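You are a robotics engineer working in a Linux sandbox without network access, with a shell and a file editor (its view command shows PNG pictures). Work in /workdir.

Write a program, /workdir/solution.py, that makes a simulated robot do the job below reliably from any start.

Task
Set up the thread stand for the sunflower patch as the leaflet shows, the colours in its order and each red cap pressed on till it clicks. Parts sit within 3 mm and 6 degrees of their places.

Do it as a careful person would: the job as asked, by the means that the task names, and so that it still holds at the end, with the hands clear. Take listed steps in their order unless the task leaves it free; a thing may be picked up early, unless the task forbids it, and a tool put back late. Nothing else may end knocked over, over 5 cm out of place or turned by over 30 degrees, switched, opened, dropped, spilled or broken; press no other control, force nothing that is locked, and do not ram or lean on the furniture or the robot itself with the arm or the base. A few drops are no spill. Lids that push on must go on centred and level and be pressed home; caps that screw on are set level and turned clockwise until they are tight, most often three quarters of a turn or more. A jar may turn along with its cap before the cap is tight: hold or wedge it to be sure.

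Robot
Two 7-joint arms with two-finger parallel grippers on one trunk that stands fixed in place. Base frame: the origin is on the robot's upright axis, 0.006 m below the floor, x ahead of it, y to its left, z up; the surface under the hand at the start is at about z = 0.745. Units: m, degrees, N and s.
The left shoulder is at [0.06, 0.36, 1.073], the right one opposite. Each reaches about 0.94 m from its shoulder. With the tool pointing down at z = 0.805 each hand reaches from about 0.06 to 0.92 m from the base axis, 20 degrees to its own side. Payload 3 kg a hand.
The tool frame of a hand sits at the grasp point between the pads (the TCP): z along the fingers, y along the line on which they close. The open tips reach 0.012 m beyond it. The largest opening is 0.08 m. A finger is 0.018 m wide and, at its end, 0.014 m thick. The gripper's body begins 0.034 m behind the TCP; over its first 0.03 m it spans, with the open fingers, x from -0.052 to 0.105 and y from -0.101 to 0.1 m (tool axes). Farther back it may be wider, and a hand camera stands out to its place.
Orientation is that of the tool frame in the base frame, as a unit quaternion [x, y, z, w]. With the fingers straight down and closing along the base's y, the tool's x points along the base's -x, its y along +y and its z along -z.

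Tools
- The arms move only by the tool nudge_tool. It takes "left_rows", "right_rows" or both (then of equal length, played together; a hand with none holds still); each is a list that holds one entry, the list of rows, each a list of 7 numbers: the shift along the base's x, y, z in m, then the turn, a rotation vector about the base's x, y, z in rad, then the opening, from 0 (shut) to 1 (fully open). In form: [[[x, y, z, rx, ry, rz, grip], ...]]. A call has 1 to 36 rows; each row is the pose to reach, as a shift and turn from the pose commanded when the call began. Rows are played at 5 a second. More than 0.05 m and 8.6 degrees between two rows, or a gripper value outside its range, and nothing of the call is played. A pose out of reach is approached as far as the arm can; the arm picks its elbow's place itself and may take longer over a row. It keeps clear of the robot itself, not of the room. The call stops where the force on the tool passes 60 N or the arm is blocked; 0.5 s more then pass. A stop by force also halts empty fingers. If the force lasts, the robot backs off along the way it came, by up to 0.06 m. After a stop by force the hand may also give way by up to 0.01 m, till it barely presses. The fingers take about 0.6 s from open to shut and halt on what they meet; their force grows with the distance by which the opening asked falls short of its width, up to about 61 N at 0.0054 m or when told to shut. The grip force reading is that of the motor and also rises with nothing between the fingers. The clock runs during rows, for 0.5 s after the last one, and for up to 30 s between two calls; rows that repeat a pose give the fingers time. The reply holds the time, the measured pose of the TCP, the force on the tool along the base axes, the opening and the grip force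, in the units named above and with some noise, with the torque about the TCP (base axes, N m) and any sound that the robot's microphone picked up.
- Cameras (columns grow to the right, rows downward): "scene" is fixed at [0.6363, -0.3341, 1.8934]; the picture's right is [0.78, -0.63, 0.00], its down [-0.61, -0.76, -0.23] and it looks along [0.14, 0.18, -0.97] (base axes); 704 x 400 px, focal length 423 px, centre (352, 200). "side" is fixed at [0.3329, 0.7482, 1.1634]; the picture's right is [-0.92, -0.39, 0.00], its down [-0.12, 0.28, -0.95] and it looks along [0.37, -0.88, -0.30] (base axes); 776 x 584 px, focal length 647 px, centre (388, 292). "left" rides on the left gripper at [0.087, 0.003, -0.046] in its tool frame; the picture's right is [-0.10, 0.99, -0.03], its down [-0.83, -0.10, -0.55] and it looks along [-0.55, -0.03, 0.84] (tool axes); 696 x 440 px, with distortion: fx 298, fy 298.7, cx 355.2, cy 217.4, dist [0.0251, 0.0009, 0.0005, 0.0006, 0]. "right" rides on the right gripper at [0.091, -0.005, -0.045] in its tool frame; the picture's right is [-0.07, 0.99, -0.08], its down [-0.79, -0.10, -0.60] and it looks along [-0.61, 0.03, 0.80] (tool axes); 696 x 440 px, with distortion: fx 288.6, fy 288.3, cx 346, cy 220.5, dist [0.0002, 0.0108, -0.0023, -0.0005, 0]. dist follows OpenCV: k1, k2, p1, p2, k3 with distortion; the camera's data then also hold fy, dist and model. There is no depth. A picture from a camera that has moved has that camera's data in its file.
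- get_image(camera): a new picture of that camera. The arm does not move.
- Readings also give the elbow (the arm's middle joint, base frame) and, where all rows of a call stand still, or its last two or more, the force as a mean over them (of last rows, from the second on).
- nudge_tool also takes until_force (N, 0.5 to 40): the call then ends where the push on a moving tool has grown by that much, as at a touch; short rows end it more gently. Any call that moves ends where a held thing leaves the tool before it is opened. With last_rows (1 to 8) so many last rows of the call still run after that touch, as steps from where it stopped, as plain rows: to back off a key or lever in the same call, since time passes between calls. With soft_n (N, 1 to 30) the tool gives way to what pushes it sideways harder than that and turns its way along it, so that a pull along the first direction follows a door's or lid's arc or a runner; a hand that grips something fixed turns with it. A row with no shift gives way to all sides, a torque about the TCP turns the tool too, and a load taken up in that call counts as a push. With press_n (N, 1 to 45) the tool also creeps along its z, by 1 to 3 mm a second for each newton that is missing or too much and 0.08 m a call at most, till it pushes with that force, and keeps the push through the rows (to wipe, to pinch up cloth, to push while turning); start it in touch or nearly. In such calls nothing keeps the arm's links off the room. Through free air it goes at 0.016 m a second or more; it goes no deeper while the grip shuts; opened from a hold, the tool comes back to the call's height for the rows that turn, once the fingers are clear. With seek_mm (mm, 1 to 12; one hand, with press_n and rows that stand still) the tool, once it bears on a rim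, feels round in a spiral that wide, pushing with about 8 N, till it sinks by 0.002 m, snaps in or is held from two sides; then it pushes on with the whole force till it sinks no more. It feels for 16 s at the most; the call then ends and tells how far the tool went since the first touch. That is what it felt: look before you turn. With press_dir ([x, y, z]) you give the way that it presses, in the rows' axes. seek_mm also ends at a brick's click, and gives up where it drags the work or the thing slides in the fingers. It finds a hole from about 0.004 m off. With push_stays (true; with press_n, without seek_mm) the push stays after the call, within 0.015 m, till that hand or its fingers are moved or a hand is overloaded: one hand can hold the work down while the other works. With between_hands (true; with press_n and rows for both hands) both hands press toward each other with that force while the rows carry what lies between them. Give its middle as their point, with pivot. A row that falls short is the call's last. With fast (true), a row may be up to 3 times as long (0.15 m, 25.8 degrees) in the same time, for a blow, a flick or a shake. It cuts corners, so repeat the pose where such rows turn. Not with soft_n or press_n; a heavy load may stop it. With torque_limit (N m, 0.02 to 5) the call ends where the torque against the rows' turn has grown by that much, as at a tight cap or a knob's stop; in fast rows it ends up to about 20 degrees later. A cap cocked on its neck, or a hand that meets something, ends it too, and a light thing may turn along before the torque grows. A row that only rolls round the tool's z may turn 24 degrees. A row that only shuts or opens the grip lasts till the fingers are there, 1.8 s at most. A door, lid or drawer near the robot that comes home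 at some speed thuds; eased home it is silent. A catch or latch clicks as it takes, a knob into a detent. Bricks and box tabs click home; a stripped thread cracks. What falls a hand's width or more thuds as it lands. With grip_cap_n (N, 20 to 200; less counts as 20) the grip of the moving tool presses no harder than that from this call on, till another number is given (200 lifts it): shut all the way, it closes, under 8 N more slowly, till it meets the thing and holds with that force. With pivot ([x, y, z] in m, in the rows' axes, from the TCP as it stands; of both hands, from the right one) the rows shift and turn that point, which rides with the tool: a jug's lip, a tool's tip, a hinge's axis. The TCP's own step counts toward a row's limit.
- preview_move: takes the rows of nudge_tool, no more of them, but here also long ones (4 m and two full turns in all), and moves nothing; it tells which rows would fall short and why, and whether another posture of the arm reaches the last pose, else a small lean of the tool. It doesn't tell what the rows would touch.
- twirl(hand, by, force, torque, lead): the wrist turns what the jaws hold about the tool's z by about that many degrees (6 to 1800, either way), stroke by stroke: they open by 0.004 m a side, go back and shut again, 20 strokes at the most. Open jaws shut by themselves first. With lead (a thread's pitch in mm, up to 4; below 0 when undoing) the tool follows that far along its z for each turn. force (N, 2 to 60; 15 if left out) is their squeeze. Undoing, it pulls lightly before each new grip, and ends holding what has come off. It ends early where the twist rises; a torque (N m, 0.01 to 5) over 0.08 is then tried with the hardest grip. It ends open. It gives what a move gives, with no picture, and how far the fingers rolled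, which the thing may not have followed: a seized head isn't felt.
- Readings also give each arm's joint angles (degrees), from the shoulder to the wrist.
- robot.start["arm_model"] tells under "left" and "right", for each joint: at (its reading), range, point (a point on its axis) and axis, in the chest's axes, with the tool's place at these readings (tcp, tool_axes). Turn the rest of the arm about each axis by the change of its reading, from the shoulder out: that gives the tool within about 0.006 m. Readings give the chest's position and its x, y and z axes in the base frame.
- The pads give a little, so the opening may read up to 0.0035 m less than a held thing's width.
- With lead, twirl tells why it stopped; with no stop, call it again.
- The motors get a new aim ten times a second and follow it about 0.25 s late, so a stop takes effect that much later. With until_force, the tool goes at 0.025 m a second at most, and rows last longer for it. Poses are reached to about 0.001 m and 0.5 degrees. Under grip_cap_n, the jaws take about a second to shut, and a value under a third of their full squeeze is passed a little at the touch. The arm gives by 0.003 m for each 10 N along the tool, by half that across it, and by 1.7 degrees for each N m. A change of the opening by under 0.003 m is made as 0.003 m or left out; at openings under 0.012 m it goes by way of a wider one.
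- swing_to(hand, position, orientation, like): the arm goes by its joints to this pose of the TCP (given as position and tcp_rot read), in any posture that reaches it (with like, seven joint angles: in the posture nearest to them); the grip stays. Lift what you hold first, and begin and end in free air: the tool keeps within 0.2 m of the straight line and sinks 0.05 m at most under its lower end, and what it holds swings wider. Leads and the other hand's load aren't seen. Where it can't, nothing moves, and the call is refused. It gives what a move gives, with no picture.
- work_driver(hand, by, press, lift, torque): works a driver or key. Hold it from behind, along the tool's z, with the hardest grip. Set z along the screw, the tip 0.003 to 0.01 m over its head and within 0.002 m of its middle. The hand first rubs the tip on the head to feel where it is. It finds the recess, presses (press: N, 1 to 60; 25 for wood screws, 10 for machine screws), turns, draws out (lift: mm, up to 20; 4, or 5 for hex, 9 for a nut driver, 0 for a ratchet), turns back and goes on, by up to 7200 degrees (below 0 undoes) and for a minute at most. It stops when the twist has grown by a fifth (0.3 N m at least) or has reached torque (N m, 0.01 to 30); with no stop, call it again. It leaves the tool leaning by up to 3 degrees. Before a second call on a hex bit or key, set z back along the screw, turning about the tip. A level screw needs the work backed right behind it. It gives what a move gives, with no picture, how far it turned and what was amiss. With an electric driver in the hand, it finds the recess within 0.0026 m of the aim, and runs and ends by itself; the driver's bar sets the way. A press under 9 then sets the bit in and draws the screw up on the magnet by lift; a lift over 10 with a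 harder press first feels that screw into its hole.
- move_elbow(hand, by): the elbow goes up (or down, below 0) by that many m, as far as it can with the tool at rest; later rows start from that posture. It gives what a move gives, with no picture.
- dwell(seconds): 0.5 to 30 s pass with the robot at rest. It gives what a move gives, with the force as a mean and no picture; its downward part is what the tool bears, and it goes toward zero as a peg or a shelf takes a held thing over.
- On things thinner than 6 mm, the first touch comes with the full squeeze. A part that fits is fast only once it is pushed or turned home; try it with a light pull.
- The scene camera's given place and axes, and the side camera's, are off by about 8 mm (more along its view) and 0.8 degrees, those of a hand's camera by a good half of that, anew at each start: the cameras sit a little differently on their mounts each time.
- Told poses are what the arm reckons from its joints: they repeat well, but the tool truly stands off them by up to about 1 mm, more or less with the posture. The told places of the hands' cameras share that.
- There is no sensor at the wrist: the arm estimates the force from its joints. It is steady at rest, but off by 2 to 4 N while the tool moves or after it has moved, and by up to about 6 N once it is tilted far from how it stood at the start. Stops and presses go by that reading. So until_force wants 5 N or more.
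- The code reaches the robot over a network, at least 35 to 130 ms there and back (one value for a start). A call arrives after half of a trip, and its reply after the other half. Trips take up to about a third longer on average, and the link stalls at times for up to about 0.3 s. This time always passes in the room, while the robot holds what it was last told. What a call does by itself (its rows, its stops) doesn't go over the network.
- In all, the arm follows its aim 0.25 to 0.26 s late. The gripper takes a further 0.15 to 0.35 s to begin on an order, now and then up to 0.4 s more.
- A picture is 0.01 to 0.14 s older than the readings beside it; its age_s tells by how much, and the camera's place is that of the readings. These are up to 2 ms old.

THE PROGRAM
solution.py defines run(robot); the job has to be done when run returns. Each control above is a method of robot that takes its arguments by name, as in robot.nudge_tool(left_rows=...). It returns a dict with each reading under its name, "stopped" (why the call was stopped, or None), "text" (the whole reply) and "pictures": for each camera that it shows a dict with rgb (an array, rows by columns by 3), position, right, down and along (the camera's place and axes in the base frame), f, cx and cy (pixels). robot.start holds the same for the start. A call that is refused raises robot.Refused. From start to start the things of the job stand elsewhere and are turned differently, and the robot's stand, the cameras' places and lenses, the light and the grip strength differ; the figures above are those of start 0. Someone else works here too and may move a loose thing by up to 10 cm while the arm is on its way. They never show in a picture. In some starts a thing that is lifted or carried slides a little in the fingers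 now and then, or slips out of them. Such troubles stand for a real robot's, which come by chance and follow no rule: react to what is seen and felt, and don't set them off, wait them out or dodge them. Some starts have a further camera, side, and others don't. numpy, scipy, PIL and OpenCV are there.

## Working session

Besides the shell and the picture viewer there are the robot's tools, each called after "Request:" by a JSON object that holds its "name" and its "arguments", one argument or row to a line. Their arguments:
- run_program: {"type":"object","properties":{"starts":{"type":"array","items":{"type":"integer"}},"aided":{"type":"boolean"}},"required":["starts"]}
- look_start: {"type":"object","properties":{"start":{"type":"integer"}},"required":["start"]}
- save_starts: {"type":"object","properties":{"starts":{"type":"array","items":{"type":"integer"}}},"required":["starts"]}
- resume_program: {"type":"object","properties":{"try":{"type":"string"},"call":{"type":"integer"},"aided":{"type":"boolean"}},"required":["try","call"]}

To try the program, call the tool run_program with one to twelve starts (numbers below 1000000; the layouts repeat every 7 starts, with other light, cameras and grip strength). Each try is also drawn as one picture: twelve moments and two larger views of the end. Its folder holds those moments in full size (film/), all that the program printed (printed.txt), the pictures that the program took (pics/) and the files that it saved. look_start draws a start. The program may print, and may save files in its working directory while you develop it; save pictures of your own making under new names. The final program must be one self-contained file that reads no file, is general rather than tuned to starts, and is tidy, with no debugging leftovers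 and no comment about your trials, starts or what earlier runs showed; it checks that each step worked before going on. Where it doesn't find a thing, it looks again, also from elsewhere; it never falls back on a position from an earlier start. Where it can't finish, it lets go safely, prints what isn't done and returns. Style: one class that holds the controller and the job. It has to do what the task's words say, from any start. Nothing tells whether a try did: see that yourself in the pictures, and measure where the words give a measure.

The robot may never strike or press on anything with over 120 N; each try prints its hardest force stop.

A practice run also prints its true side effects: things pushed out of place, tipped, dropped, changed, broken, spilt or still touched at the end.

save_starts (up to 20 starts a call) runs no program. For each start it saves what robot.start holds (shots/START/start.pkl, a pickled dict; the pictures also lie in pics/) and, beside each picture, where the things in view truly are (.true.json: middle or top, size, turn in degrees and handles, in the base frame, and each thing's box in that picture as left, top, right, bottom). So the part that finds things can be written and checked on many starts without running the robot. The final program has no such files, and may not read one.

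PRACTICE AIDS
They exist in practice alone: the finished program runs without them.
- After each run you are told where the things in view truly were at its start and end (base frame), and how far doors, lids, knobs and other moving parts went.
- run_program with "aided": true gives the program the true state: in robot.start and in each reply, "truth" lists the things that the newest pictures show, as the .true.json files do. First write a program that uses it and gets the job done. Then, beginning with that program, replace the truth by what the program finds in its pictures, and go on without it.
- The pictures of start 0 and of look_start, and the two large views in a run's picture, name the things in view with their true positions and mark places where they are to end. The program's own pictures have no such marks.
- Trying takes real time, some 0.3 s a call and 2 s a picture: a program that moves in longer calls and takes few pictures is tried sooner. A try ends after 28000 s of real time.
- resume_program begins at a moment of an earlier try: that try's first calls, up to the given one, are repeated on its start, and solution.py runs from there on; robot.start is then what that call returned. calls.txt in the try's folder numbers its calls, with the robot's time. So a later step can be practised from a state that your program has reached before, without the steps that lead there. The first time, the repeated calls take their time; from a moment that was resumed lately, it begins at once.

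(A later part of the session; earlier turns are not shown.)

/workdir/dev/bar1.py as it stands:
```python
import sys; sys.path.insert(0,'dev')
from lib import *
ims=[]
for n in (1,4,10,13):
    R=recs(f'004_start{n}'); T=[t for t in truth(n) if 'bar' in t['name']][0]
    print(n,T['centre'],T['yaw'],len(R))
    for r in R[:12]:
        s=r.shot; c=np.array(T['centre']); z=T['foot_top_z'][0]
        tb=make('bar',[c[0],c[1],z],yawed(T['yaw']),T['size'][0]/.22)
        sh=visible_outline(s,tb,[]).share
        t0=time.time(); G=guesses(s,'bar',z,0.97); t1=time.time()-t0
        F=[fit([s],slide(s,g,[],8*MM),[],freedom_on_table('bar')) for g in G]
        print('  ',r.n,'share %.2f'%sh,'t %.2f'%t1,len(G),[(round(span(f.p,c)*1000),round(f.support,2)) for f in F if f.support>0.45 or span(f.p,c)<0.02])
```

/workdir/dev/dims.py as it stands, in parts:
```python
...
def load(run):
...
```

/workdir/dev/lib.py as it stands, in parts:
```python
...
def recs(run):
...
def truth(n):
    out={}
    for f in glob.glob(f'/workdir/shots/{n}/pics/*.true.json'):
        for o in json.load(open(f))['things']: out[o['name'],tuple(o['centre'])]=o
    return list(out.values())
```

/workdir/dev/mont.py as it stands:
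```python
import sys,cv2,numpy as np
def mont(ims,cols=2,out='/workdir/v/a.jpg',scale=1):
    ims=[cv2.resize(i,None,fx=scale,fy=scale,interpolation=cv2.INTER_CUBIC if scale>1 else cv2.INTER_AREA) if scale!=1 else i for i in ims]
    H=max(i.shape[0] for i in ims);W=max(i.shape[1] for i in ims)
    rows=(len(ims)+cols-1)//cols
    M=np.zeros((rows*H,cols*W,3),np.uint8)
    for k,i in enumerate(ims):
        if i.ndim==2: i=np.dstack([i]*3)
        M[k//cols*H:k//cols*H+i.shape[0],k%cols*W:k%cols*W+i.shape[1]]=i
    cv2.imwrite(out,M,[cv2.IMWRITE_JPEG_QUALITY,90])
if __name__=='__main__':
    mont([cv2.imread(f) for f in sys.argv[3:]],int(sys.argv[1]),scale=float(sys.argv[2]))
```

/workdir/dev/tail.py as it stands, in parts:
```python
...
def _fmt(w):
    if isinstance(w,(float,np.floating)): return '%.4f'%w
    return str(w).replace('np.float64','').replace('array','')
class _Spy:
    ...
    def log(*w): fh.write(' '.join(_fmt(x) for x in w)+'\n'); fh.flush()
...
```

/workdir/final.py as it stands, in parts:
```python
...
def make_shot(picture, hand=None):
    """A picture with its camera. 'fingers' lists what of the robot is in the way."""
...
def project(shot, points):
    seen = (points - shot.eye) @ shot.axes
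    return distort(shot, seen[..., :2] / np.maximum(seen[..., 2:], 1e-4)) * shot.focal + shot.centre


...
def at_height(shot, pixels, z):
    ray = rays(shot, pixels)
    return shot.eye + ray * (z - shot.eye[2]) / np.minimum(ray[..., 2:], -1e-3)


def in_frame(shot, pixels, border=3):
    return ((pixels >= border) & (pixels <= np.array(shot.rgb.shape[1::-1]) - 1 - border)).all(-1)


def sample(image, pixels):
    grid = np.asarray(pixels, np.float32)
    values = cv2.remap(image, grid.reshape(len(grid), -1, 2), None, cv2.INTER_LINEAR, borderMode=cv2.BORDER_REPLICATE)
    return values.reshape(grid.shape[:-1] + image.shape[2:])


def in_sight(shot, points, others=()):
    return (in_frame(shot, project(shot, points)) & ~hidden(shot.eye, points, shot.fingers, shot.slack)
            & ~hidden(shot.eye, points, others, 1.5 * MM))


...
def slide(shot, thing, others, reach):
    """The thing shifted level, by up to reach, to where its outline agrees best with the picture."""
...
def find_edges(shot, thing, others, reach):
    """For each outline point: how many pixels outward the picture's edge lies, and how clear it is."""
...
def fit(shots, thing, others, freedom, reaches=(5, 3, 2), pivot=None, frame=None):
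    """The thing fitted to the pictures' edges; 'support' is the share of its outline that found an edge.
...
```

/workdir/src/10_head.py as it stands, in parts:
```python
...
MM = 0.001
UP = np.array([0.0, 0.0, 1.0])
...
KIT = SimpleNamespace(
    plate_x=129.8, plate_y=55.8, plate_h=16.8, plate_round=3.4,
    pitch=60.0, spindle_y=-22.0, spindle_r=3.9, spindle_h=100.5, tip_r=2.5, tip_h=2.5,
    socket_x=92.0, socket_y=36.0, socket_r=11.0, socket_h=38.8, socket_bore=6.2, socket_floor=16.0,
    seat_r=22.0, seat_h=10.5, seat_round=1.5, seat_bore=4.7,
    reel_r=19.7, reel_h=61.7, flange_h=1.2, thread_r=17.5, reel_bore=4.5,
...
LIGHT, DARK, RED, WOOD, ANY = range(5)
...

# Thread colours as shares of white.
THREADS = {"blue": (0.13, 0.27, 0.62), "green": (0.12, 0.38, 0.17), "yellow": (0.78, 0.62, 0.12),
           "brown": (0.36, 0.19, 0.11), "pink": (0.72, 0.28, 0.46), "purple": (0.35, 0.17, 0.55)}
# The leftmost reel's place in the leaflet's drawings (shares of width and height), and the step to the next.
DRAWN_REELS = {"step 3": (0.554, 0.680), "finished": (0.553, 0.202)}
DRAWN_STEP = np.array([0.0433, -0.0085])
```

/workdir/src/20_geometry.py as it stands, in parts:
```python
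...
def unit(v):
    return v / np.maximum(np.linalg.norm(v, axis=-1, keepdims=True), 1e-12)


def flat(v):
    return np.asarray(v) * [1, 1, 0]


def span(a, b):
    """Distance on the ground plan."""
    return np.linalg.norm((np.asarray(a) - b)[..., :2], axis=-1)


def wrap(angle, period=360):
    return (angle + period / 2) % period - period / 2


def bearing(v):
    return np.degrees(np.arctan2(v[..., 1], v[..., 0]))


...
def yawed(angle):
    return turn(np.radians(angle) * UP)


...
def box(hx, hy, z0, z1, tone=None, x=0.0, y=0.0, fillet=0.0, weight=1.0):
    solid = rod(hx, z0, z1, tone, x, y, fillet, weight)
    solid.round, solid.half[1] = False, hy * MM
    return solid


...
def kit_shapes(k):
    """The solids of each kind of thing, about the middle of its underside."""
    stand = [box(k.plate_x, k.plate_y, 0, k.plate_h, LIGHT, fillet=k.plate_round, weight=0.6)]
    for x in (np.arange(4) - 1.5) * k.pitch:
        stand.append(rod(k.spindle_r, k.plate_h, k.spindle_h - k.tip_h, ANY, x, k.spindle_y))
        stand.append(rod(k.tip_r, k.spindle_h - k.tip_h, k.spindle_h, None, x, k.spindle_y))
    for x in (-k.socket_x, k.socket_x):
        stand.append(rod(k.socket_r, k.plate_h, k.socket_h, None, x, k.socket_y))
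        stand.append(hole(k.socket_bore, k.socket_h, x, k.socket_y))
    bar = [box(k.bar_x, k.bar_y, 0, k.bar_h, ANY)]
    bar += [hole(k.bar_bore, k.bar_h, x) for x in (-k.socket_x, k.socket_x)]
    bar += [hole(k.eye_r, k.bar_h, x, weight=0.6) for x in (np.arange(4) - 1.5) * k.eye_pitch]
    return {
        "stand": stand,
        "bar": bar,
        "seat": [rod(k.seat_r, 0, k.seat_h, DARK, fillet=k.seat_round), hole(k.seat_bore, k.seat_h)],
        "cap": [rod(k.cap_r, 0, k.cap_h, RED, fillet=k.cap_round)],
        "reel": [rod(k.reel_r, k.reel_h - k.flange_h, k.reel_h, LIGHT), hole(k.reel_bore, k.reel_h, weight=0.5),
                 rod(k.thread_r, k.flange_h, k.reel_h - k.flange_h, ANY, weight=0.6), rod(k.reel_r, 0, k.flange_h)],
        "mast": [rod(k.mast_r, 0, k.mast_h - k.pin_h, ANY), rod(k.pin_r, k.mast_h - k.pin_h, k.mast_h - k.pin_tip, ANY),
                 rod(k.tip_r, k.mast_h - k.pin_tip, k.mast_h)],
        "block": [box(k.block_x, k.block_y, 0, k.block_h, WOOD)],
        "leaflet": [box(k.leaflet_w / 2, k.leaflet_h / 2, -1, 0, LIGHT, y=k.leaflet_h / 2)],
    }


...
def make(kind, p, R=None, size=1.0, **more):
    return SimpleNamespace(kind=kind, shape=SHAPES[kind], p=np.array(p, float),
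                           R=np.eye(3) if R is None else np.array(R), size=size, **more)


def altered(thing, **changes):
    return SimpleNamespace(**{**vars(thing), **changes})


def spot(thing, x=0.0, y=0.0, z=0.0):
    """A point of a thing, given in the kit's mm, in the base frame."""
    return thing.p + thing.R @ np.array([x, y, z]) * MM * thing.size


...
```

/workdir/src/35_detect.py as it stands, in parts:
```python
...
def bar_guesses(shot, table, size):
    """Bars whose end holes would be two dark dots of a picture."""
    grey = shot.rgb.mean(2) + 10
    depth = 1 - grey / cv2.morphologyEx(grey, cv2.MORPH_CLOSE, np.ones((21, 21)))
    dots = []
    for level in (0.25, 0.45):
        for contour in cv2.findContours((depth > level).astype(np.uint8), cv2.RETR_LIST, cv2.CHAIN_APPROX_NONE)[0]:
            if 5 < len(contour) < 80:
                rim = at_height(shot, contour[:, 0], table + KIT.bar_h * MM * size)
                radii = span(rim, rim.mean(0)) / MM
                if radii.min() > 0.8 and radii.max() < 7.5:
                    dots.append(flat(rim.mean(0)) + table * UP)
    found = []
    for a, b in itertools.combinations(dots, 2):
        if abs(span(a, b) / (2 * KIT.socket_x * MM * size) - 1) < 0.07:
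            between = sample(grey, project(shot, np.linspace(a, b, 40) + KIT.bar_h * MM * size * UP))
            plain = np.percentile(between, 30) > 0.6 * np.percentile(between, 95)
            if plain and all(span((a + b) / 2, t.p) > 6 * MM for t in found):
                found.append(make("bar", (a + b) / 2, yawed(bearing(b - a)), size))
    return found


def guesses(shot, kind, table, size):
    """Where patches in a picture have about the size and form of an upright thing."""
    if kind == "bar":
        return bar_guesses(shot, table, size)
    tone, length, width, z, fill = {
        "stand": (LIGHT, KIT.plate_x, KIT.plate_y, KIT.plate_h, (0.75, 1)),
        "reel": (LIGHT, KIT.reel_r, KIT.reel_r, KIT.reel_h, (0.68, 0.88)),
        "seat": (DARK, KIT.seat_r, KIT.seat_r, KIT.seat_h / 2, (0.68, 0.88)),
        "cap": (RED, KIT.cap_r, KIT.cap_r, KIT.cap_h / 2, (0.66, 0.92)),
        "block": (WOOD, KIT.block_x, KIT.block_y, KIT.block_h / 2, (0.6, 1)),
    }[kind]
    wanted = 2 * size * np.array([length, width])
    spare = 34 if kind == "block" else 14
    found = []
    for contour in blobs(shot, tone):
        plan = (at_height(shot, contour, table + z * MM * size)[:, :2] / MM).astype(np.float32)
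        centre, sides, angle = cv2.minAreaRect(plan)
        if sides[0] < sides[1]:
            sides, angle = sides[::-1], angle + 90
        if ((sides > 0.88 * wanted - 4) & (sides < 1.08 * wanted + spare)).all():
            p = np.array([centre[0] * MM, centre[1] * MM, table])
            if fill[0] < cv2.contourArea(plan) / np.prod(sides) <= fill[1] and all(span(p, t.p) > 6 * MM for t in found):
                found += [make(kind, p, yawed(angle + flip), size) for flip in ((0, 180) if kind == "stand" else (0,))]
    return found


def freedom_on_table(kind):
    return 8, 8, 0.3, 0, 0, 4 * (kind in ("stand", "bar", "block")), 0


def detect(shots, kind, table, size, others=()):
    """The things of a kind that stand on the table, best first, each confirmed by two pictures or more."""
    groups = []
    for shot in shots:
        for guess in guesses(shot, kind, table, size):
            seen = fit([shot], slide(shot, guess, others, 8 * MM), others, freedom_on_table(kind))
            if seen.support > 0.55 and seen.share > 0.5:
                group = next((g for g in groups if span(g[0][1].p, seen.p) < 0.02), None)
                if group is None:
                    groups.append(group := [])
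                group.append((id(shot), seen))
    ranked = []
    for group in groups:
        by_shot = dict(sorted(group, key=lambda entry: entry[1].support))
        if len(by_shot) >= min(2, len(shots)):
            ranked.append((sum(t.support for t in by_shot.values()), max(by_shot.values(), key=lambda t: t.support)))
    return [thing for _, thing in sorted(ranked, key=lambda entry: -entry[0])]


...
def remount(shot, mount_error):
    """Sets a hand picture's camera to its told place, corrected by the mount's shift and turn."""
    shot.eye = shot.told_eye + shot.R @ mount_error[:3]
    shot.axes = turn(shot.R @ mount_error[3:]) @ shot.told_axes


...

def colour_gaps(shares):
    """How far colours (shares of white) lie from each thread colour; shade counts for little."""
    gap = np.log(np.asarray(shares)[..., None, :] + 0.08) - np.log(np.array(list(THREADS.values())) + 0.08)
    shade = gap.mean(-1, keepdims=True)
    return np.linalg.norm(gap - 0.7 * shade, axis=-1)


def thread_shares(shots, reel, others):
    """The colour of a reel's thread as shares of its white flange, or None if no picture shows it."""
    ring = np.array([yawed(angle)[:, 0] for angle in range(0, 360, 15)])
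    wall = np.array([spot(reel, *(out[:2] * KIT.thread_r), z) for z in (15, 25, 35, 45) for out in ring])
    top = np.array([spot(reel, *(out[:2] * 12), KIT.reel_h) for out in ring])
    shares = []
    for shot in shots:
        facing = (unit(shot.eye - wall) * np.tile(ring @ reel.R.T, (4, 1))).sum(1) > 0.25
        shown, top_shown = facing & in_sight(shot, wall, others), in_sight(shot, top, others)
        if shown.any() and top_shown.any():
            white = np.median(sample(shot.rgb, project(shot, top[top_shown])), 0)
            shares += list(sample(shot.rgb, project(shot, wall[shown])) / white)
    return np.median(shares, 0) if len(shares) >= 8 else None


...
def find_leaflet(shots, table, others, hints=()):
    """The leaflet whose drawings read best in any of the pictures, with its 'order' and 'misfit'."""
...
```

```bash
cd /workdir && cat > dev/bar2.py <<'E'
import sys; sys.path.insert(0,'dev')
from lib import *
ims=[]
for n,ks in ((1,(1,2)),(4,(0,3,4)),(10,(2,3)),(13,(0,4,5))):
    R=recs(f'004_start{n}'); T=[t for t in truth(n) if 'bar' in t['name']][0]
    for k in ks:
        r=R[k]; s=r.shot; c=np.array(T['centre']); z=R[-1].table
        remount(s,R[-1].mount_errors[s.hand])
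        tb=make('bar',[c[0],c[1],z],yawed(T['yaw']),R[-1].size)
        f=fit([s],slide(s,tb,[],4*MM),[],freedom_on_table('bar'))
        raw=cv2.imread(r.file)
        g=np.stack(np.meshgrid(np.arange(-130,130,0.4),np.arange(-28,28,0.4)),-1)
        P=f.p+np.concatenate([g,0*g[...,:1]+KIT.bar_h],-1)@f.R.T*MM*f.size
        im=cv2.remap(raw,project(s,P).astype(np.float32),None,cv2.INTER_CUBIC)
        e=find_edges(s,f,[],2)
        q=(at_height(s,e.pixels,z+KIT.bar_h*MM*f.size)-f.p)@f.R/MM/f.size
        for (x,y,_),o,cl in zip(q,e.offset,e.clear): cv2.circle(im,(int((x+130)/.4),int((y+28)/.4)),1,(0,255,0) if abs(o)<1 and cl>.2 else (0,0,255),-1)
        cv2.putText(im,'%d/%d %.2f'%(n,k,f.support),(2,12),0,.45,(0,255,255)); ims.append(im)
mont(ims,2)
E
python3 dev/bar2.py
```

```text
(no output)
```

View /workdir/v/a.jpg

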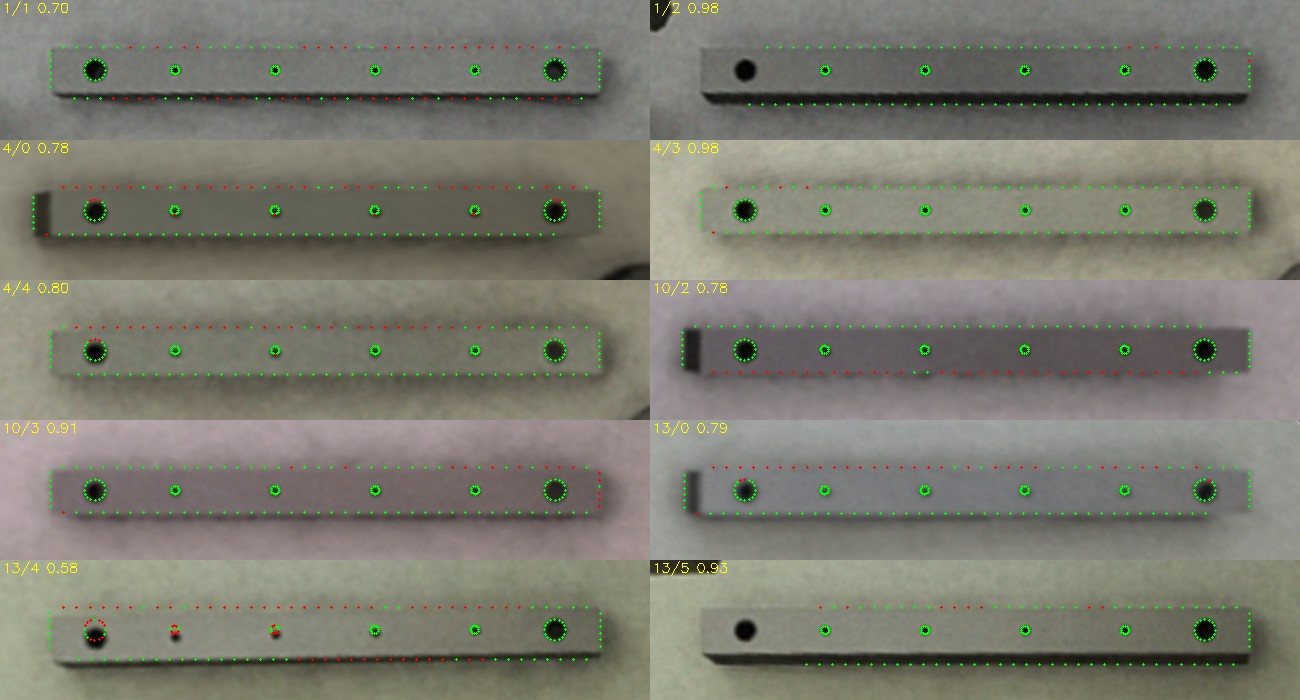

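```bash
cd /workdir && python3 - <<'E'
s=open('/workdir/src/35_detect.py').read()
old=s[s.index("    found = []\n    for a, b in itertools.combinations(dots, 2):"):s.index("def guesses(")]
new='''    eyes = 0.5 + (np.arange(4)[:, None] - 1.5 + [0, -0.25, 0.25, 0.5]) * KIT.eye_pitch / (2 * KIT.socket_x)
    found = []
    for a, b in itertools.combinations(dots, 2):
        scale = span(a, b) / (2 * KIT.socket_x * MM)
        if abs(scale / size - 1) < 0.07 and all(span((a + b) / 2, t.p) > 6 * MM for t in found):
            shade = sample(grey, project(shot, a + eyes[..., None] * (b - a) + KIT.bar_h * MM * size * UP))
            if (shade[:, 0] < 0.92 * shade[:, 1:].min(1)).sum() >= 3 and shade[:, 1:].std() < 0.15 * shade.mean():
                found.append(make("bar", (a + b) / 2, yawed(bearing(b - a)), scale))
    return found


'''
s=s.replace(old,new).replace('"""Bars whose end holes would be two dark dots of a picture."""','"""Where a picture has two dark dots with the bar\'s four eyes between them."""')
s=s.replace('''    return [thing for _, thing in sorted(ranked''','''    return [altered(thing, size=size) for _, thing in sorted(ranked''')
open('/workdir/src/35_detect.py','w').write(s)
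s=open('/workdir/src/20_geometry.py').read()
s=s.replace("bar = [box(k.bar_x, k.bar_y, 0, k.bar_h, ANY)]","bar = [box(k.bar_x, k.bar_y, 0, k.bar_h, ANY, weight=0.1)]")
open('/workdir/src/20_geometry.py','w').write(s)
E
python3 dev/bar1.py | sed 's/np.float64//g'
```

```text
1 [0.59, 0.205, 0.737] -85.0 18
   3 share 0.08 t 0.08 0 []
   5 share 1.00 t 0.06 1 [(0, (0.94))]
   7 share 0.95 t 0.05 1 [(2, (1.0))]
   10 share 0.70 t 0.05 0 []
   12 share 0.41 t 0.05 1 [(8, (0.94))]
   14 share 0.78 t 0.04 1 [(5, (0.96))]
   17 share 0.20 t 0.04 0 []
   19 share 0.49 t 0.06 1 [(1, (0.96))]
   21 share 0.33 t 0.06 0 []
   24 share 0.00 t 0.03 0 []
   26 share 0.00 t 0.02 0 []
   28 share 0.00 t 0.04 0 []
4 [0.62, -0.091, 0.754] -79.0 18
   3 share 1.00 t 0.07 1 [(9, (0.97))]
   5 share 0.38 t 0.04 1 [(3, (1.0))]
   7 share 0.18 t 0.04 0 []
   10 share 1.00 t 0.07 1 [(4, (0.99))]
   12 share 1.00 t 0.07 1 [(4, (0.98))]
   14 share 0.73 t 0.06 1 [(4, (0.95))]
   17 share 0.46 t 0.03 0 []
   19 share 0.03 t 0.03 0 []
   21 share 0.37 t 0.05 0 []
   24 share 0.91 t 0.04 1 [(1, (0.91))]
   26 share 0.47 t 0.04 0 []
   28 share 1.00 t 0.05 1 [(1, (0.94))]
10 [0.652, -0.134, 0.742] -104.0 16
   3 share 1.00 t 0.05 1 [(9, (1.0))]
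   5 share 1.00 t 0.04 1 [(8, (1.0))]
   7 share 1.00 t 0.04 1 [(6, (0.95))]
   10 share 1.00 t 0.05 1 [(6, (0.98))]
   12 share 1.00 t 0.04 1 [(6, (0.92))]
   14 share 1.00 t 0.03 1 [(6, (0.96))]
   17 share 0.27 t 0.03 0 []
   19 share 0.00 t 0.03 0 []
   21 share 0.37 t 0.04 0 []
   24 share 0.51 t 0.03 1 [(1, (0.97))]
   26 share 0.74 t 0.03 1 [(2, (1.0))]
   28 share 1.00 t 0.04 1 [(1, (0.94))]
13 [0.588, -0.081, 0.755] -99.0 18
   3 share 1.00 t 0.04 1 [(9, (0.96))]
   5 share 1.00 t 0.04 1 [(7, (0.84))]
   7 share 0.19 t 0.02 0 []
   10 share 0.53 t 0.05 0 []
   12 share 1.00 t 0.05 1 [(6, (0.96))]
   14 share 0.76 t 0.03 1 [(3, (0.98))]
   17 share 0.00 t 0.02 0 []
   19 share 0.00 t 0.02 0 []
   21 share 0.27 t 0.03 0 []
   24 share 0.27 t 0.02 0 []
   26 share 0.00 t 0.03 0 []
   28 share 0.38 t 0.04 0 []
```

```bash
cd /workdir && cat > dev/col1.py <<'E'
import sys; sys.path.insert(0,'dev')
from lib import *
ims=[]
for n in (1,4,10,13):
    R=recs(f'004_start{n}'); L=R[-1]
    for r in R: remount(r.shot,L.mount_errors[r.shot.hand])
    reels=[t for t in L.things if t.kind=='reel']
    T=[t for t in truth(n) if 'embroidery' in t['name']]
    for reel in reels:
        name=next((t['name'].split()[0] for t in T if span(t['centre'],reel.p)<0.02),'?')
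        views=[]
        for r in R:
            s=r.shot; c=spot(reel,0,0,25)
            d=unit(s.eye-c); w=c+unit(flat(d))*0.018
            if in_sight(s,w[None],[t for t in L.things if t is not reel])[0] and in_frame(s,project(s,c),12): views.append((np.hypot(*d[:2]),r))
        views.sort(key=lambda v:v[0])
        for f,r in [views[int(i)] for i in np.linspace(0,len(views)-1,6)][2:]:
            s=r.shot; u=project(s,spot(reel,0,0,35)); raw=cv2.imread(r.file)
            im=cv2.resize(cv2.getRectSubPix(raw,(56,56),tuple(u)),None,fx=2,fy=2,interpolation=cv2.INTER_CUBIC)
            cv2.putText(im,'%s %.2f'%(name[:2],f),(2,10),0,.35,(0,255,255)); ims.append(im)
mont(ims,12)
E
python3 dev/col1.py
```

```text
(no output)
```

View /workdir/v/a.jpg

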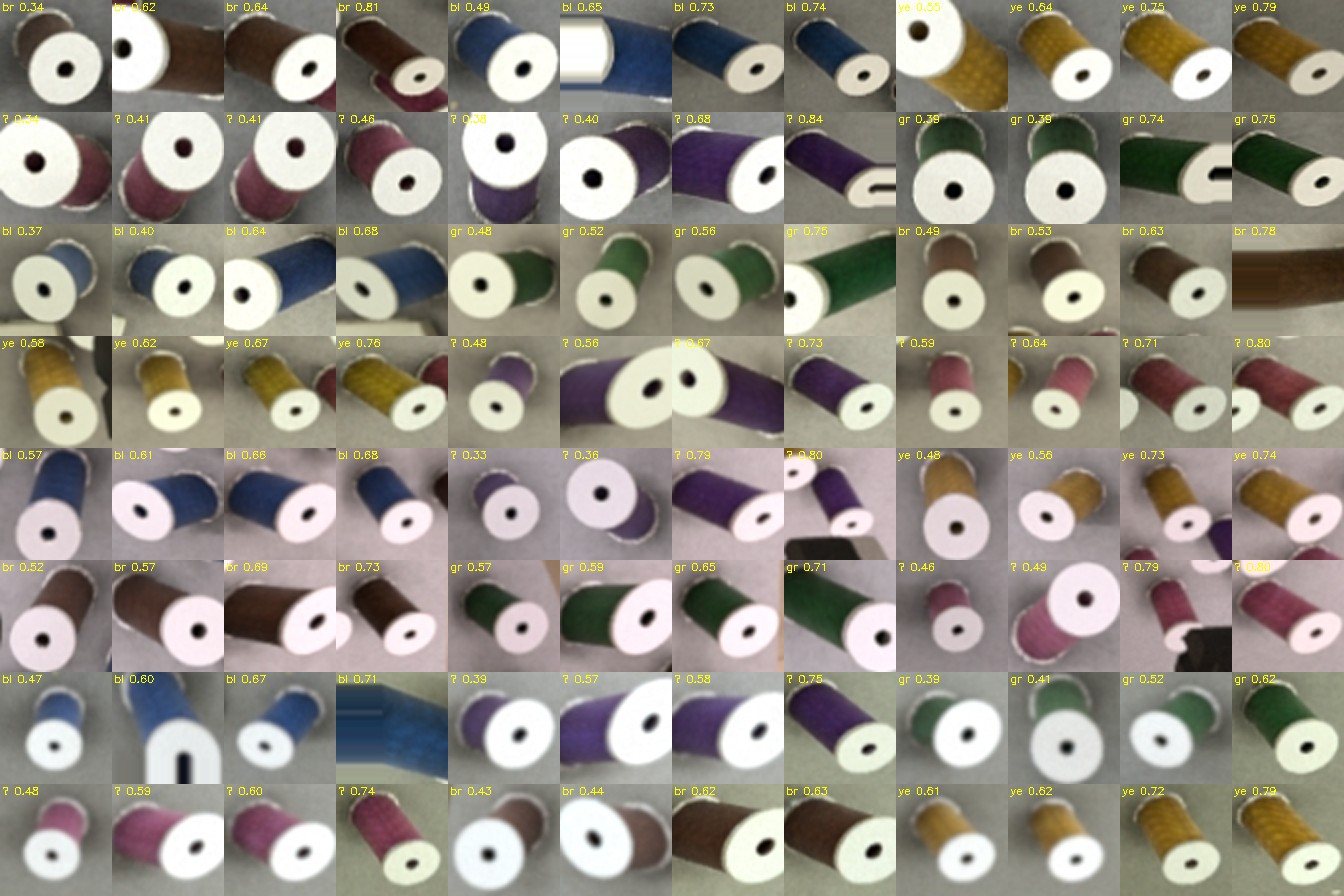

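```bash
cd /workdir && cat > dev/col2.py <<'E'
import sys; sys.path.insert(0,'dev')
from lib import *
def hc(c):
    v=np.array([c[0]-(c[1]+c[2])/2,(c[1]-c[2])*.866]); return '%4.0f %.2f %.2f'%(bearing(v),np.linalg.norm(v),np.mean(c))
rows=[]
for n in (1,4,10,13):
    R=recs(f'004_start{n}'); L=R[-1]
    for r in R: remount(r.shot,L.mount_errors[r.shot.hand])
    reels=[t for t in L.things if t.kind=='reel']
    T=[t for t in truth(n) if 'embroidery' in t['name']]
    for reel in reels:
        name=next((t['name'].split()[0] for t in T if span(t['centre'],reel.p)<0.02),'?')
        c=thread_shares([r.shot for r in R[:6]],reel,[t for t in L.things if t is not reel])
        rows.append('%-7s %s  %d'%(name,hc(c) if c is not None else None,n))
print('\n'.join(sorted(rows)))
E
python3 dev/col2.py; cat dev/leaf.py; ls runs/003_start0/pics | head -50
```

```text
?         -9 0.18 0.34  4
?        -13 0.17 0.27  1
?        -19 0.16 0.36  10
?        -30 0.16 0.41  13
?        -81 0.08 0.27  4
?        -85 0.07 0.29  10
?        -86 0.12 0.22  1
?        -94 0.10 0.31  13
blue    -137 0.13 0.24  4
blue    -137 0.15 0.34  13
blue    -138 0.13 0.22  10
blue    -140 0.13 0.23  1
brown     18 0.08 0.22  13
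brown     21 0.08 0.14  10
brown     25 0.11 0.17  1
brown     26 0.09 0.22  4
green    108 0.06 0.20  10
green    112 0.08 0.16  1
green    130 0.10 0.17  4
green   None  13
yellow    38 0.28 0.41  13
yellow    41 0.26 0.35  10
yellow    42 0.31 0.31  1
yellow    44 0.29 0.36  4
from lib import *
from scipy.optimize import least_squares
def quad(shot):
    g=shot.rgb.mean(2); best=None
    for t in range(90,250,6):
        for c in cv2.findContours((g>t).astype(np.uint8),cv2.RETR_EXTERNAL,cv2.CHAIN_APPROX_NONE)[0]:
            A=cv2.contourArea(c)
            if A<12000: continue
            q=cv2.approxPolyDP(c,4,True)[:,0]
            if len(q)==4 and in_frame(shot,q,2).all():
                c=c[:,0].astype(float); L=[]
                for i in range(4):
                    a,b=q[i],q[(i+1)%4]; d=unit(b-a); n=np.array([-d[1],d[0]]); m=(abs((c-a)@n)<3)&((c-a)@d>5)&((b-c)@d>5)
                    vx,vy,x,y=cv2.fitLine(c[m].astype(np.float32),cv2.DIST_L2,0,.01,.01)[:,0]; L.append(np.cross([x,y,1],[x+vx,y+vy,1]))
                Q=np.array([np.cross(L[i-1],L[i]) for i in range(4)]); best=(best or [])+[Q[:,:2]/Q[:,2:]]
    return best and best[len(best)//2]
ims=[]
def do(shot,z,tag):
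    Q=quad(shot)
    if Q is None: return
    P=at_height(shot,Q,z); o=np.argsort(P[:,0]); b=sorted(o[:2],key=lambda i:-P[i,1]); t=sorted(o[2:],key=lambda i:-P[i,1]); Q=Q[[b[0],b[1],t[1],t[0]]]
    def f(v):
        R=yawed(v[2])@turn([np.radians(v[3]),0,0]); C=np.array([[-.5,0,0],[.5,0,0],[.5,1,0],[-.5,1,0]])*[v[4],v[5],0]
        return (project(shot,C@R.T+[v[0],v[1],z])-Q).ravel()
    r=least_squares(f,[*P[b].mean(0)[:2],-90,55,.4,.3]); print(tag,r.x,round(r.cost,2))
    H=cv2.getPerspectiveTransform(Q.astype(np.float32),np.float32([[0,230],[345,230],[345,0],[0,0]]))
    im=cv2.warpPerspective(shot.rgb[:,:,::-1],H,(345,230)).astype(np.uint8); cv2.putText(im,tag,(180,145),0,.5,(255,0,0)); ims.append(im)
for f in ('p000_leaf','p001_base'): do(make_shot(pickle.load(open(f'runs/002_start0/{f}.pkl','rb'))['pictures']['left']),.7457,'h')
for n in range(20):
    d=pickle.load(open(f'shots/{n}/start.pkl','rb')); z=json.load(open(f'shots/{n}/pics/000_scene.true.json'))['things'][0]['foot_top_z'][0]
    for c in ('scene','side'): do(make_shot(d['pictures'][c]),z,f'{n}{c}')
mont(ims[:16],4)
000_left.json
000_left.png
000_right.json
000_right.png
000_scene.json
000_scene.png
000_side.json
000_side.png
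004_right.json
004_right.png
006_right.json
006_right.png
008_right.json
008_right.png
011_right.json
011_right.png
013_right.json
013_right.png
015_right.json
015_right.png
018_right.json
018_right.png
020_right.json
020_right.png
022_right.json
022_right.png
025_right.json
025_right.png
027_right.json
027_right.png
029_right.json
029_right.png
032_right.json
032_right.png
045_right.json
045_right.png
047_right.json
047_right.png
049_right.json
049_right.png
053_right.json
053_right.png
056_right.json
056_right.png
058_right.json
058_right.png
060_right.json
060_right.png
062_right.json
062_right.png
```

```bash
cd /workdir && python3 - <<'E'
s=open('/workdir/src/35_detect.py').read()
old=s[s.index("def colour_gaps"):s.index("def thread_shares")]
new='''def colour_gaps(shares):
    """How far colours (shares of white) lie from each thread colour. Glare adds grey, which doesn't count."""
    tint = np.asarray(shares)[..., None, :] @ [[1, 0], [-0.5, 0.866], [-0.5, -0.866]]
    hue, chroma = np.transpose(list(THREADS.values()))
    return (wrap(bearing(tint) - hue) / 35) ** 2 + np.log((np.linalg.norm(tint, axis=-1) + 0.005) / chroma) ** 2


'''
s=s.replace(old,new)
open('/workdir/src/35_detect.py','w').write(s)
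s=open('/workdir/src/10_head.py').read()
old=s[s.index("# Thread colours"):s.index("# The leftmost")]
new='''# Thread colours: hue, and chroma as a share of white.
THREADS = {"blue": (-138, 0.15), "green": (118, 0.10), "yellow": (42, 0.33), "brown": (22, 0.10),
           "pink": (-20, 0.19), "purple": (-86, 0.11)}
'''
open('/workdir/src/10_head.py','w').write(s.replace(old,new))
E
cat > dev/leaf2.py <<'E'
import sys; sys.path.insert(0,'dev')
from lib import *
ORD={0:'br,ye,gr,bl',1:'br,ye,gr,bl',2:'gr,br,bl,ye',3:'br,ye,bl,gr',4:'ye,bl,br,gr',5:'br,ye,gr,bl',6:'ye,bl,br,gr'}
ims=[]
def do(shot,z,tag,n):
    L=find_leaflet([shot],z,[])
    if L is None: print(tag,None); return
    o=','.join(c[:2] for c in L.order)
    print(tag,o,'OK' if o==ORD[n%7] else 'WRONG','%.2f %.2f'%(L.misfit,L.support))
    g=np.stack(np.meshgrid(np.arange(-5,110,0.7),np.arange(262,30,-0.7)),-1)
    im=cv2.remap(shot.rgb[:,:,::-1].clip(0,255).astype(np.uint8),project(shot,L.p+g@L.R[:,:2].T*MM*L.size).astype(np.float32),None,cv2.INTER_CUBIC)
    for x,y in ((np.array(list(DRAWN_REELS.values()))[:, None] + np.arange(4)[:, None] * DRAWN_STEP - [0.5, 0]) * [KIT.leaflet_w, KIT.leaflet_h]).reshape(-1,2): cv2.circle(im,(int((x+5)/.7),int((262-y)/.7)),1,(255,255,255),-1)
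    cv2.putText(im,tag+' '+o,(2,150),0,.4,(255,0,0)); ims.append(im)
for f in ('p000_leaf','p001_base'): do(make_shot(pickle.load(open(f'runs/002_start0/{f}.pkl','rb'))['pictures']['left']),.7457,'h',0)
for n in range(20):
    d=pickle.load(open(f'shots/{n}/start.pkl','rb')); z=truth(n)[0]['foot_top_z'][0]
    for c in d['pictures']:
        if c!='right': do(make_shot(d['pictures'][c]),z,f'{n}{c}',n)
mont(ims[:24],8)
E
python3 dev/leaf2.py | paste - - - 
```

```text
h br,ye,gr,bl OK 0.14 0.94	h br,ye,gr,bl OK 0.12 0.91	0scene br,ye,gr,bl OK 0.04 1.00
0left br,ye,gr,bl OK 0.05 1.00	0side br,ye,gr,bl OK 0.12 1.00	1scene br,ye,gr,bl OK 0.08 1.00
1left None	1side br,ye,gr,bl OK 0.13 1.00	2scene gr,br,bl,ye OK 0.08 1.00
2left gr,br,bl,ye OK 0.05 0.85	2side gr,br,bl,ye OK 0.06 1.00	3scene br,ye,bl,gr OK 0.06 1.00
3left br,ye,bl,gr OK 0.02 0.77	3side br,ye,bl,gr OK 0.13 1.00	4scene ye,bl,br,gr OK 0.22 1.00
4left None	4side ye,bl,br,gr OK 0.14 0.95	5scene br,ye,gr,bl OK 0.12 0.97
5left None	5side br,ye,gr,bl OK 0.08 1.00	6scene ye,bl,br,gr OK 0.03 1.00
6left None	6side ye,bl,br,gr OK 0.17 1.00	7scene br,ye,gr,bl OK 0.15 1.00
7left br,ye,gr,bl OK 0.12 1.00	7side None	8scene br,ye,gr,bl OK 0.11 1.00
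8left None	8side br,ye,gr,bl OK 0.13 1.00	9scene gr,br,bl,ye OK 0.13 1.00
9left gr,br,bl,ye OK 0.03 0.77	9side gr,br,bl,ye OK 0.04 1.00	10scene br,ye,bl,gr OK 0.22 1.00
10left None	10side None	11scene ye,bl,br,gr OK 0.16 1.00
11left None	11side ye,bl,br,gr OK 0.05 1.00	12scene br,ye,gr,bl OK 0.20 1.00
12left br,ye,gr,bl OK 0.05 0.96	12side br,ye,gr,bl OK 0.09 0.95	13scene ye,bl,br,gr OK 0.23 1.00
13left None	13side ye,bl,br,gr OK 0.12 1.00	14scene br,ye,gr,bl OK 0.04 1.00
14left br,ye,gr,bl OK 0.02 1.00	14side br,ye,gr,bl OK 0.06 1.00	15scene None
15left br,ye,gr,bl OK 0.10 0.81	15side br,ye,gr,bl OK 0.04 1.00	16scene gr,br,bl,ye OK 0.10 1.00
16left None	16side gr,br,bl,ye OK 0.09 1.00	17scene br,ye,bl,gr OK 0.07 1.00
17left br,ye,bl,gr OK 0.02 0.83	17side br,ye,bl,gr OK 0.07 1.00	18scene None
18left None	18side ye,bl,br,gr OK 0.05 0.93	19scene br,ye,gr,bl OK 0.08 1.00
19left None	19side br,ye,gr,bl OK 0.04 1.00	
```

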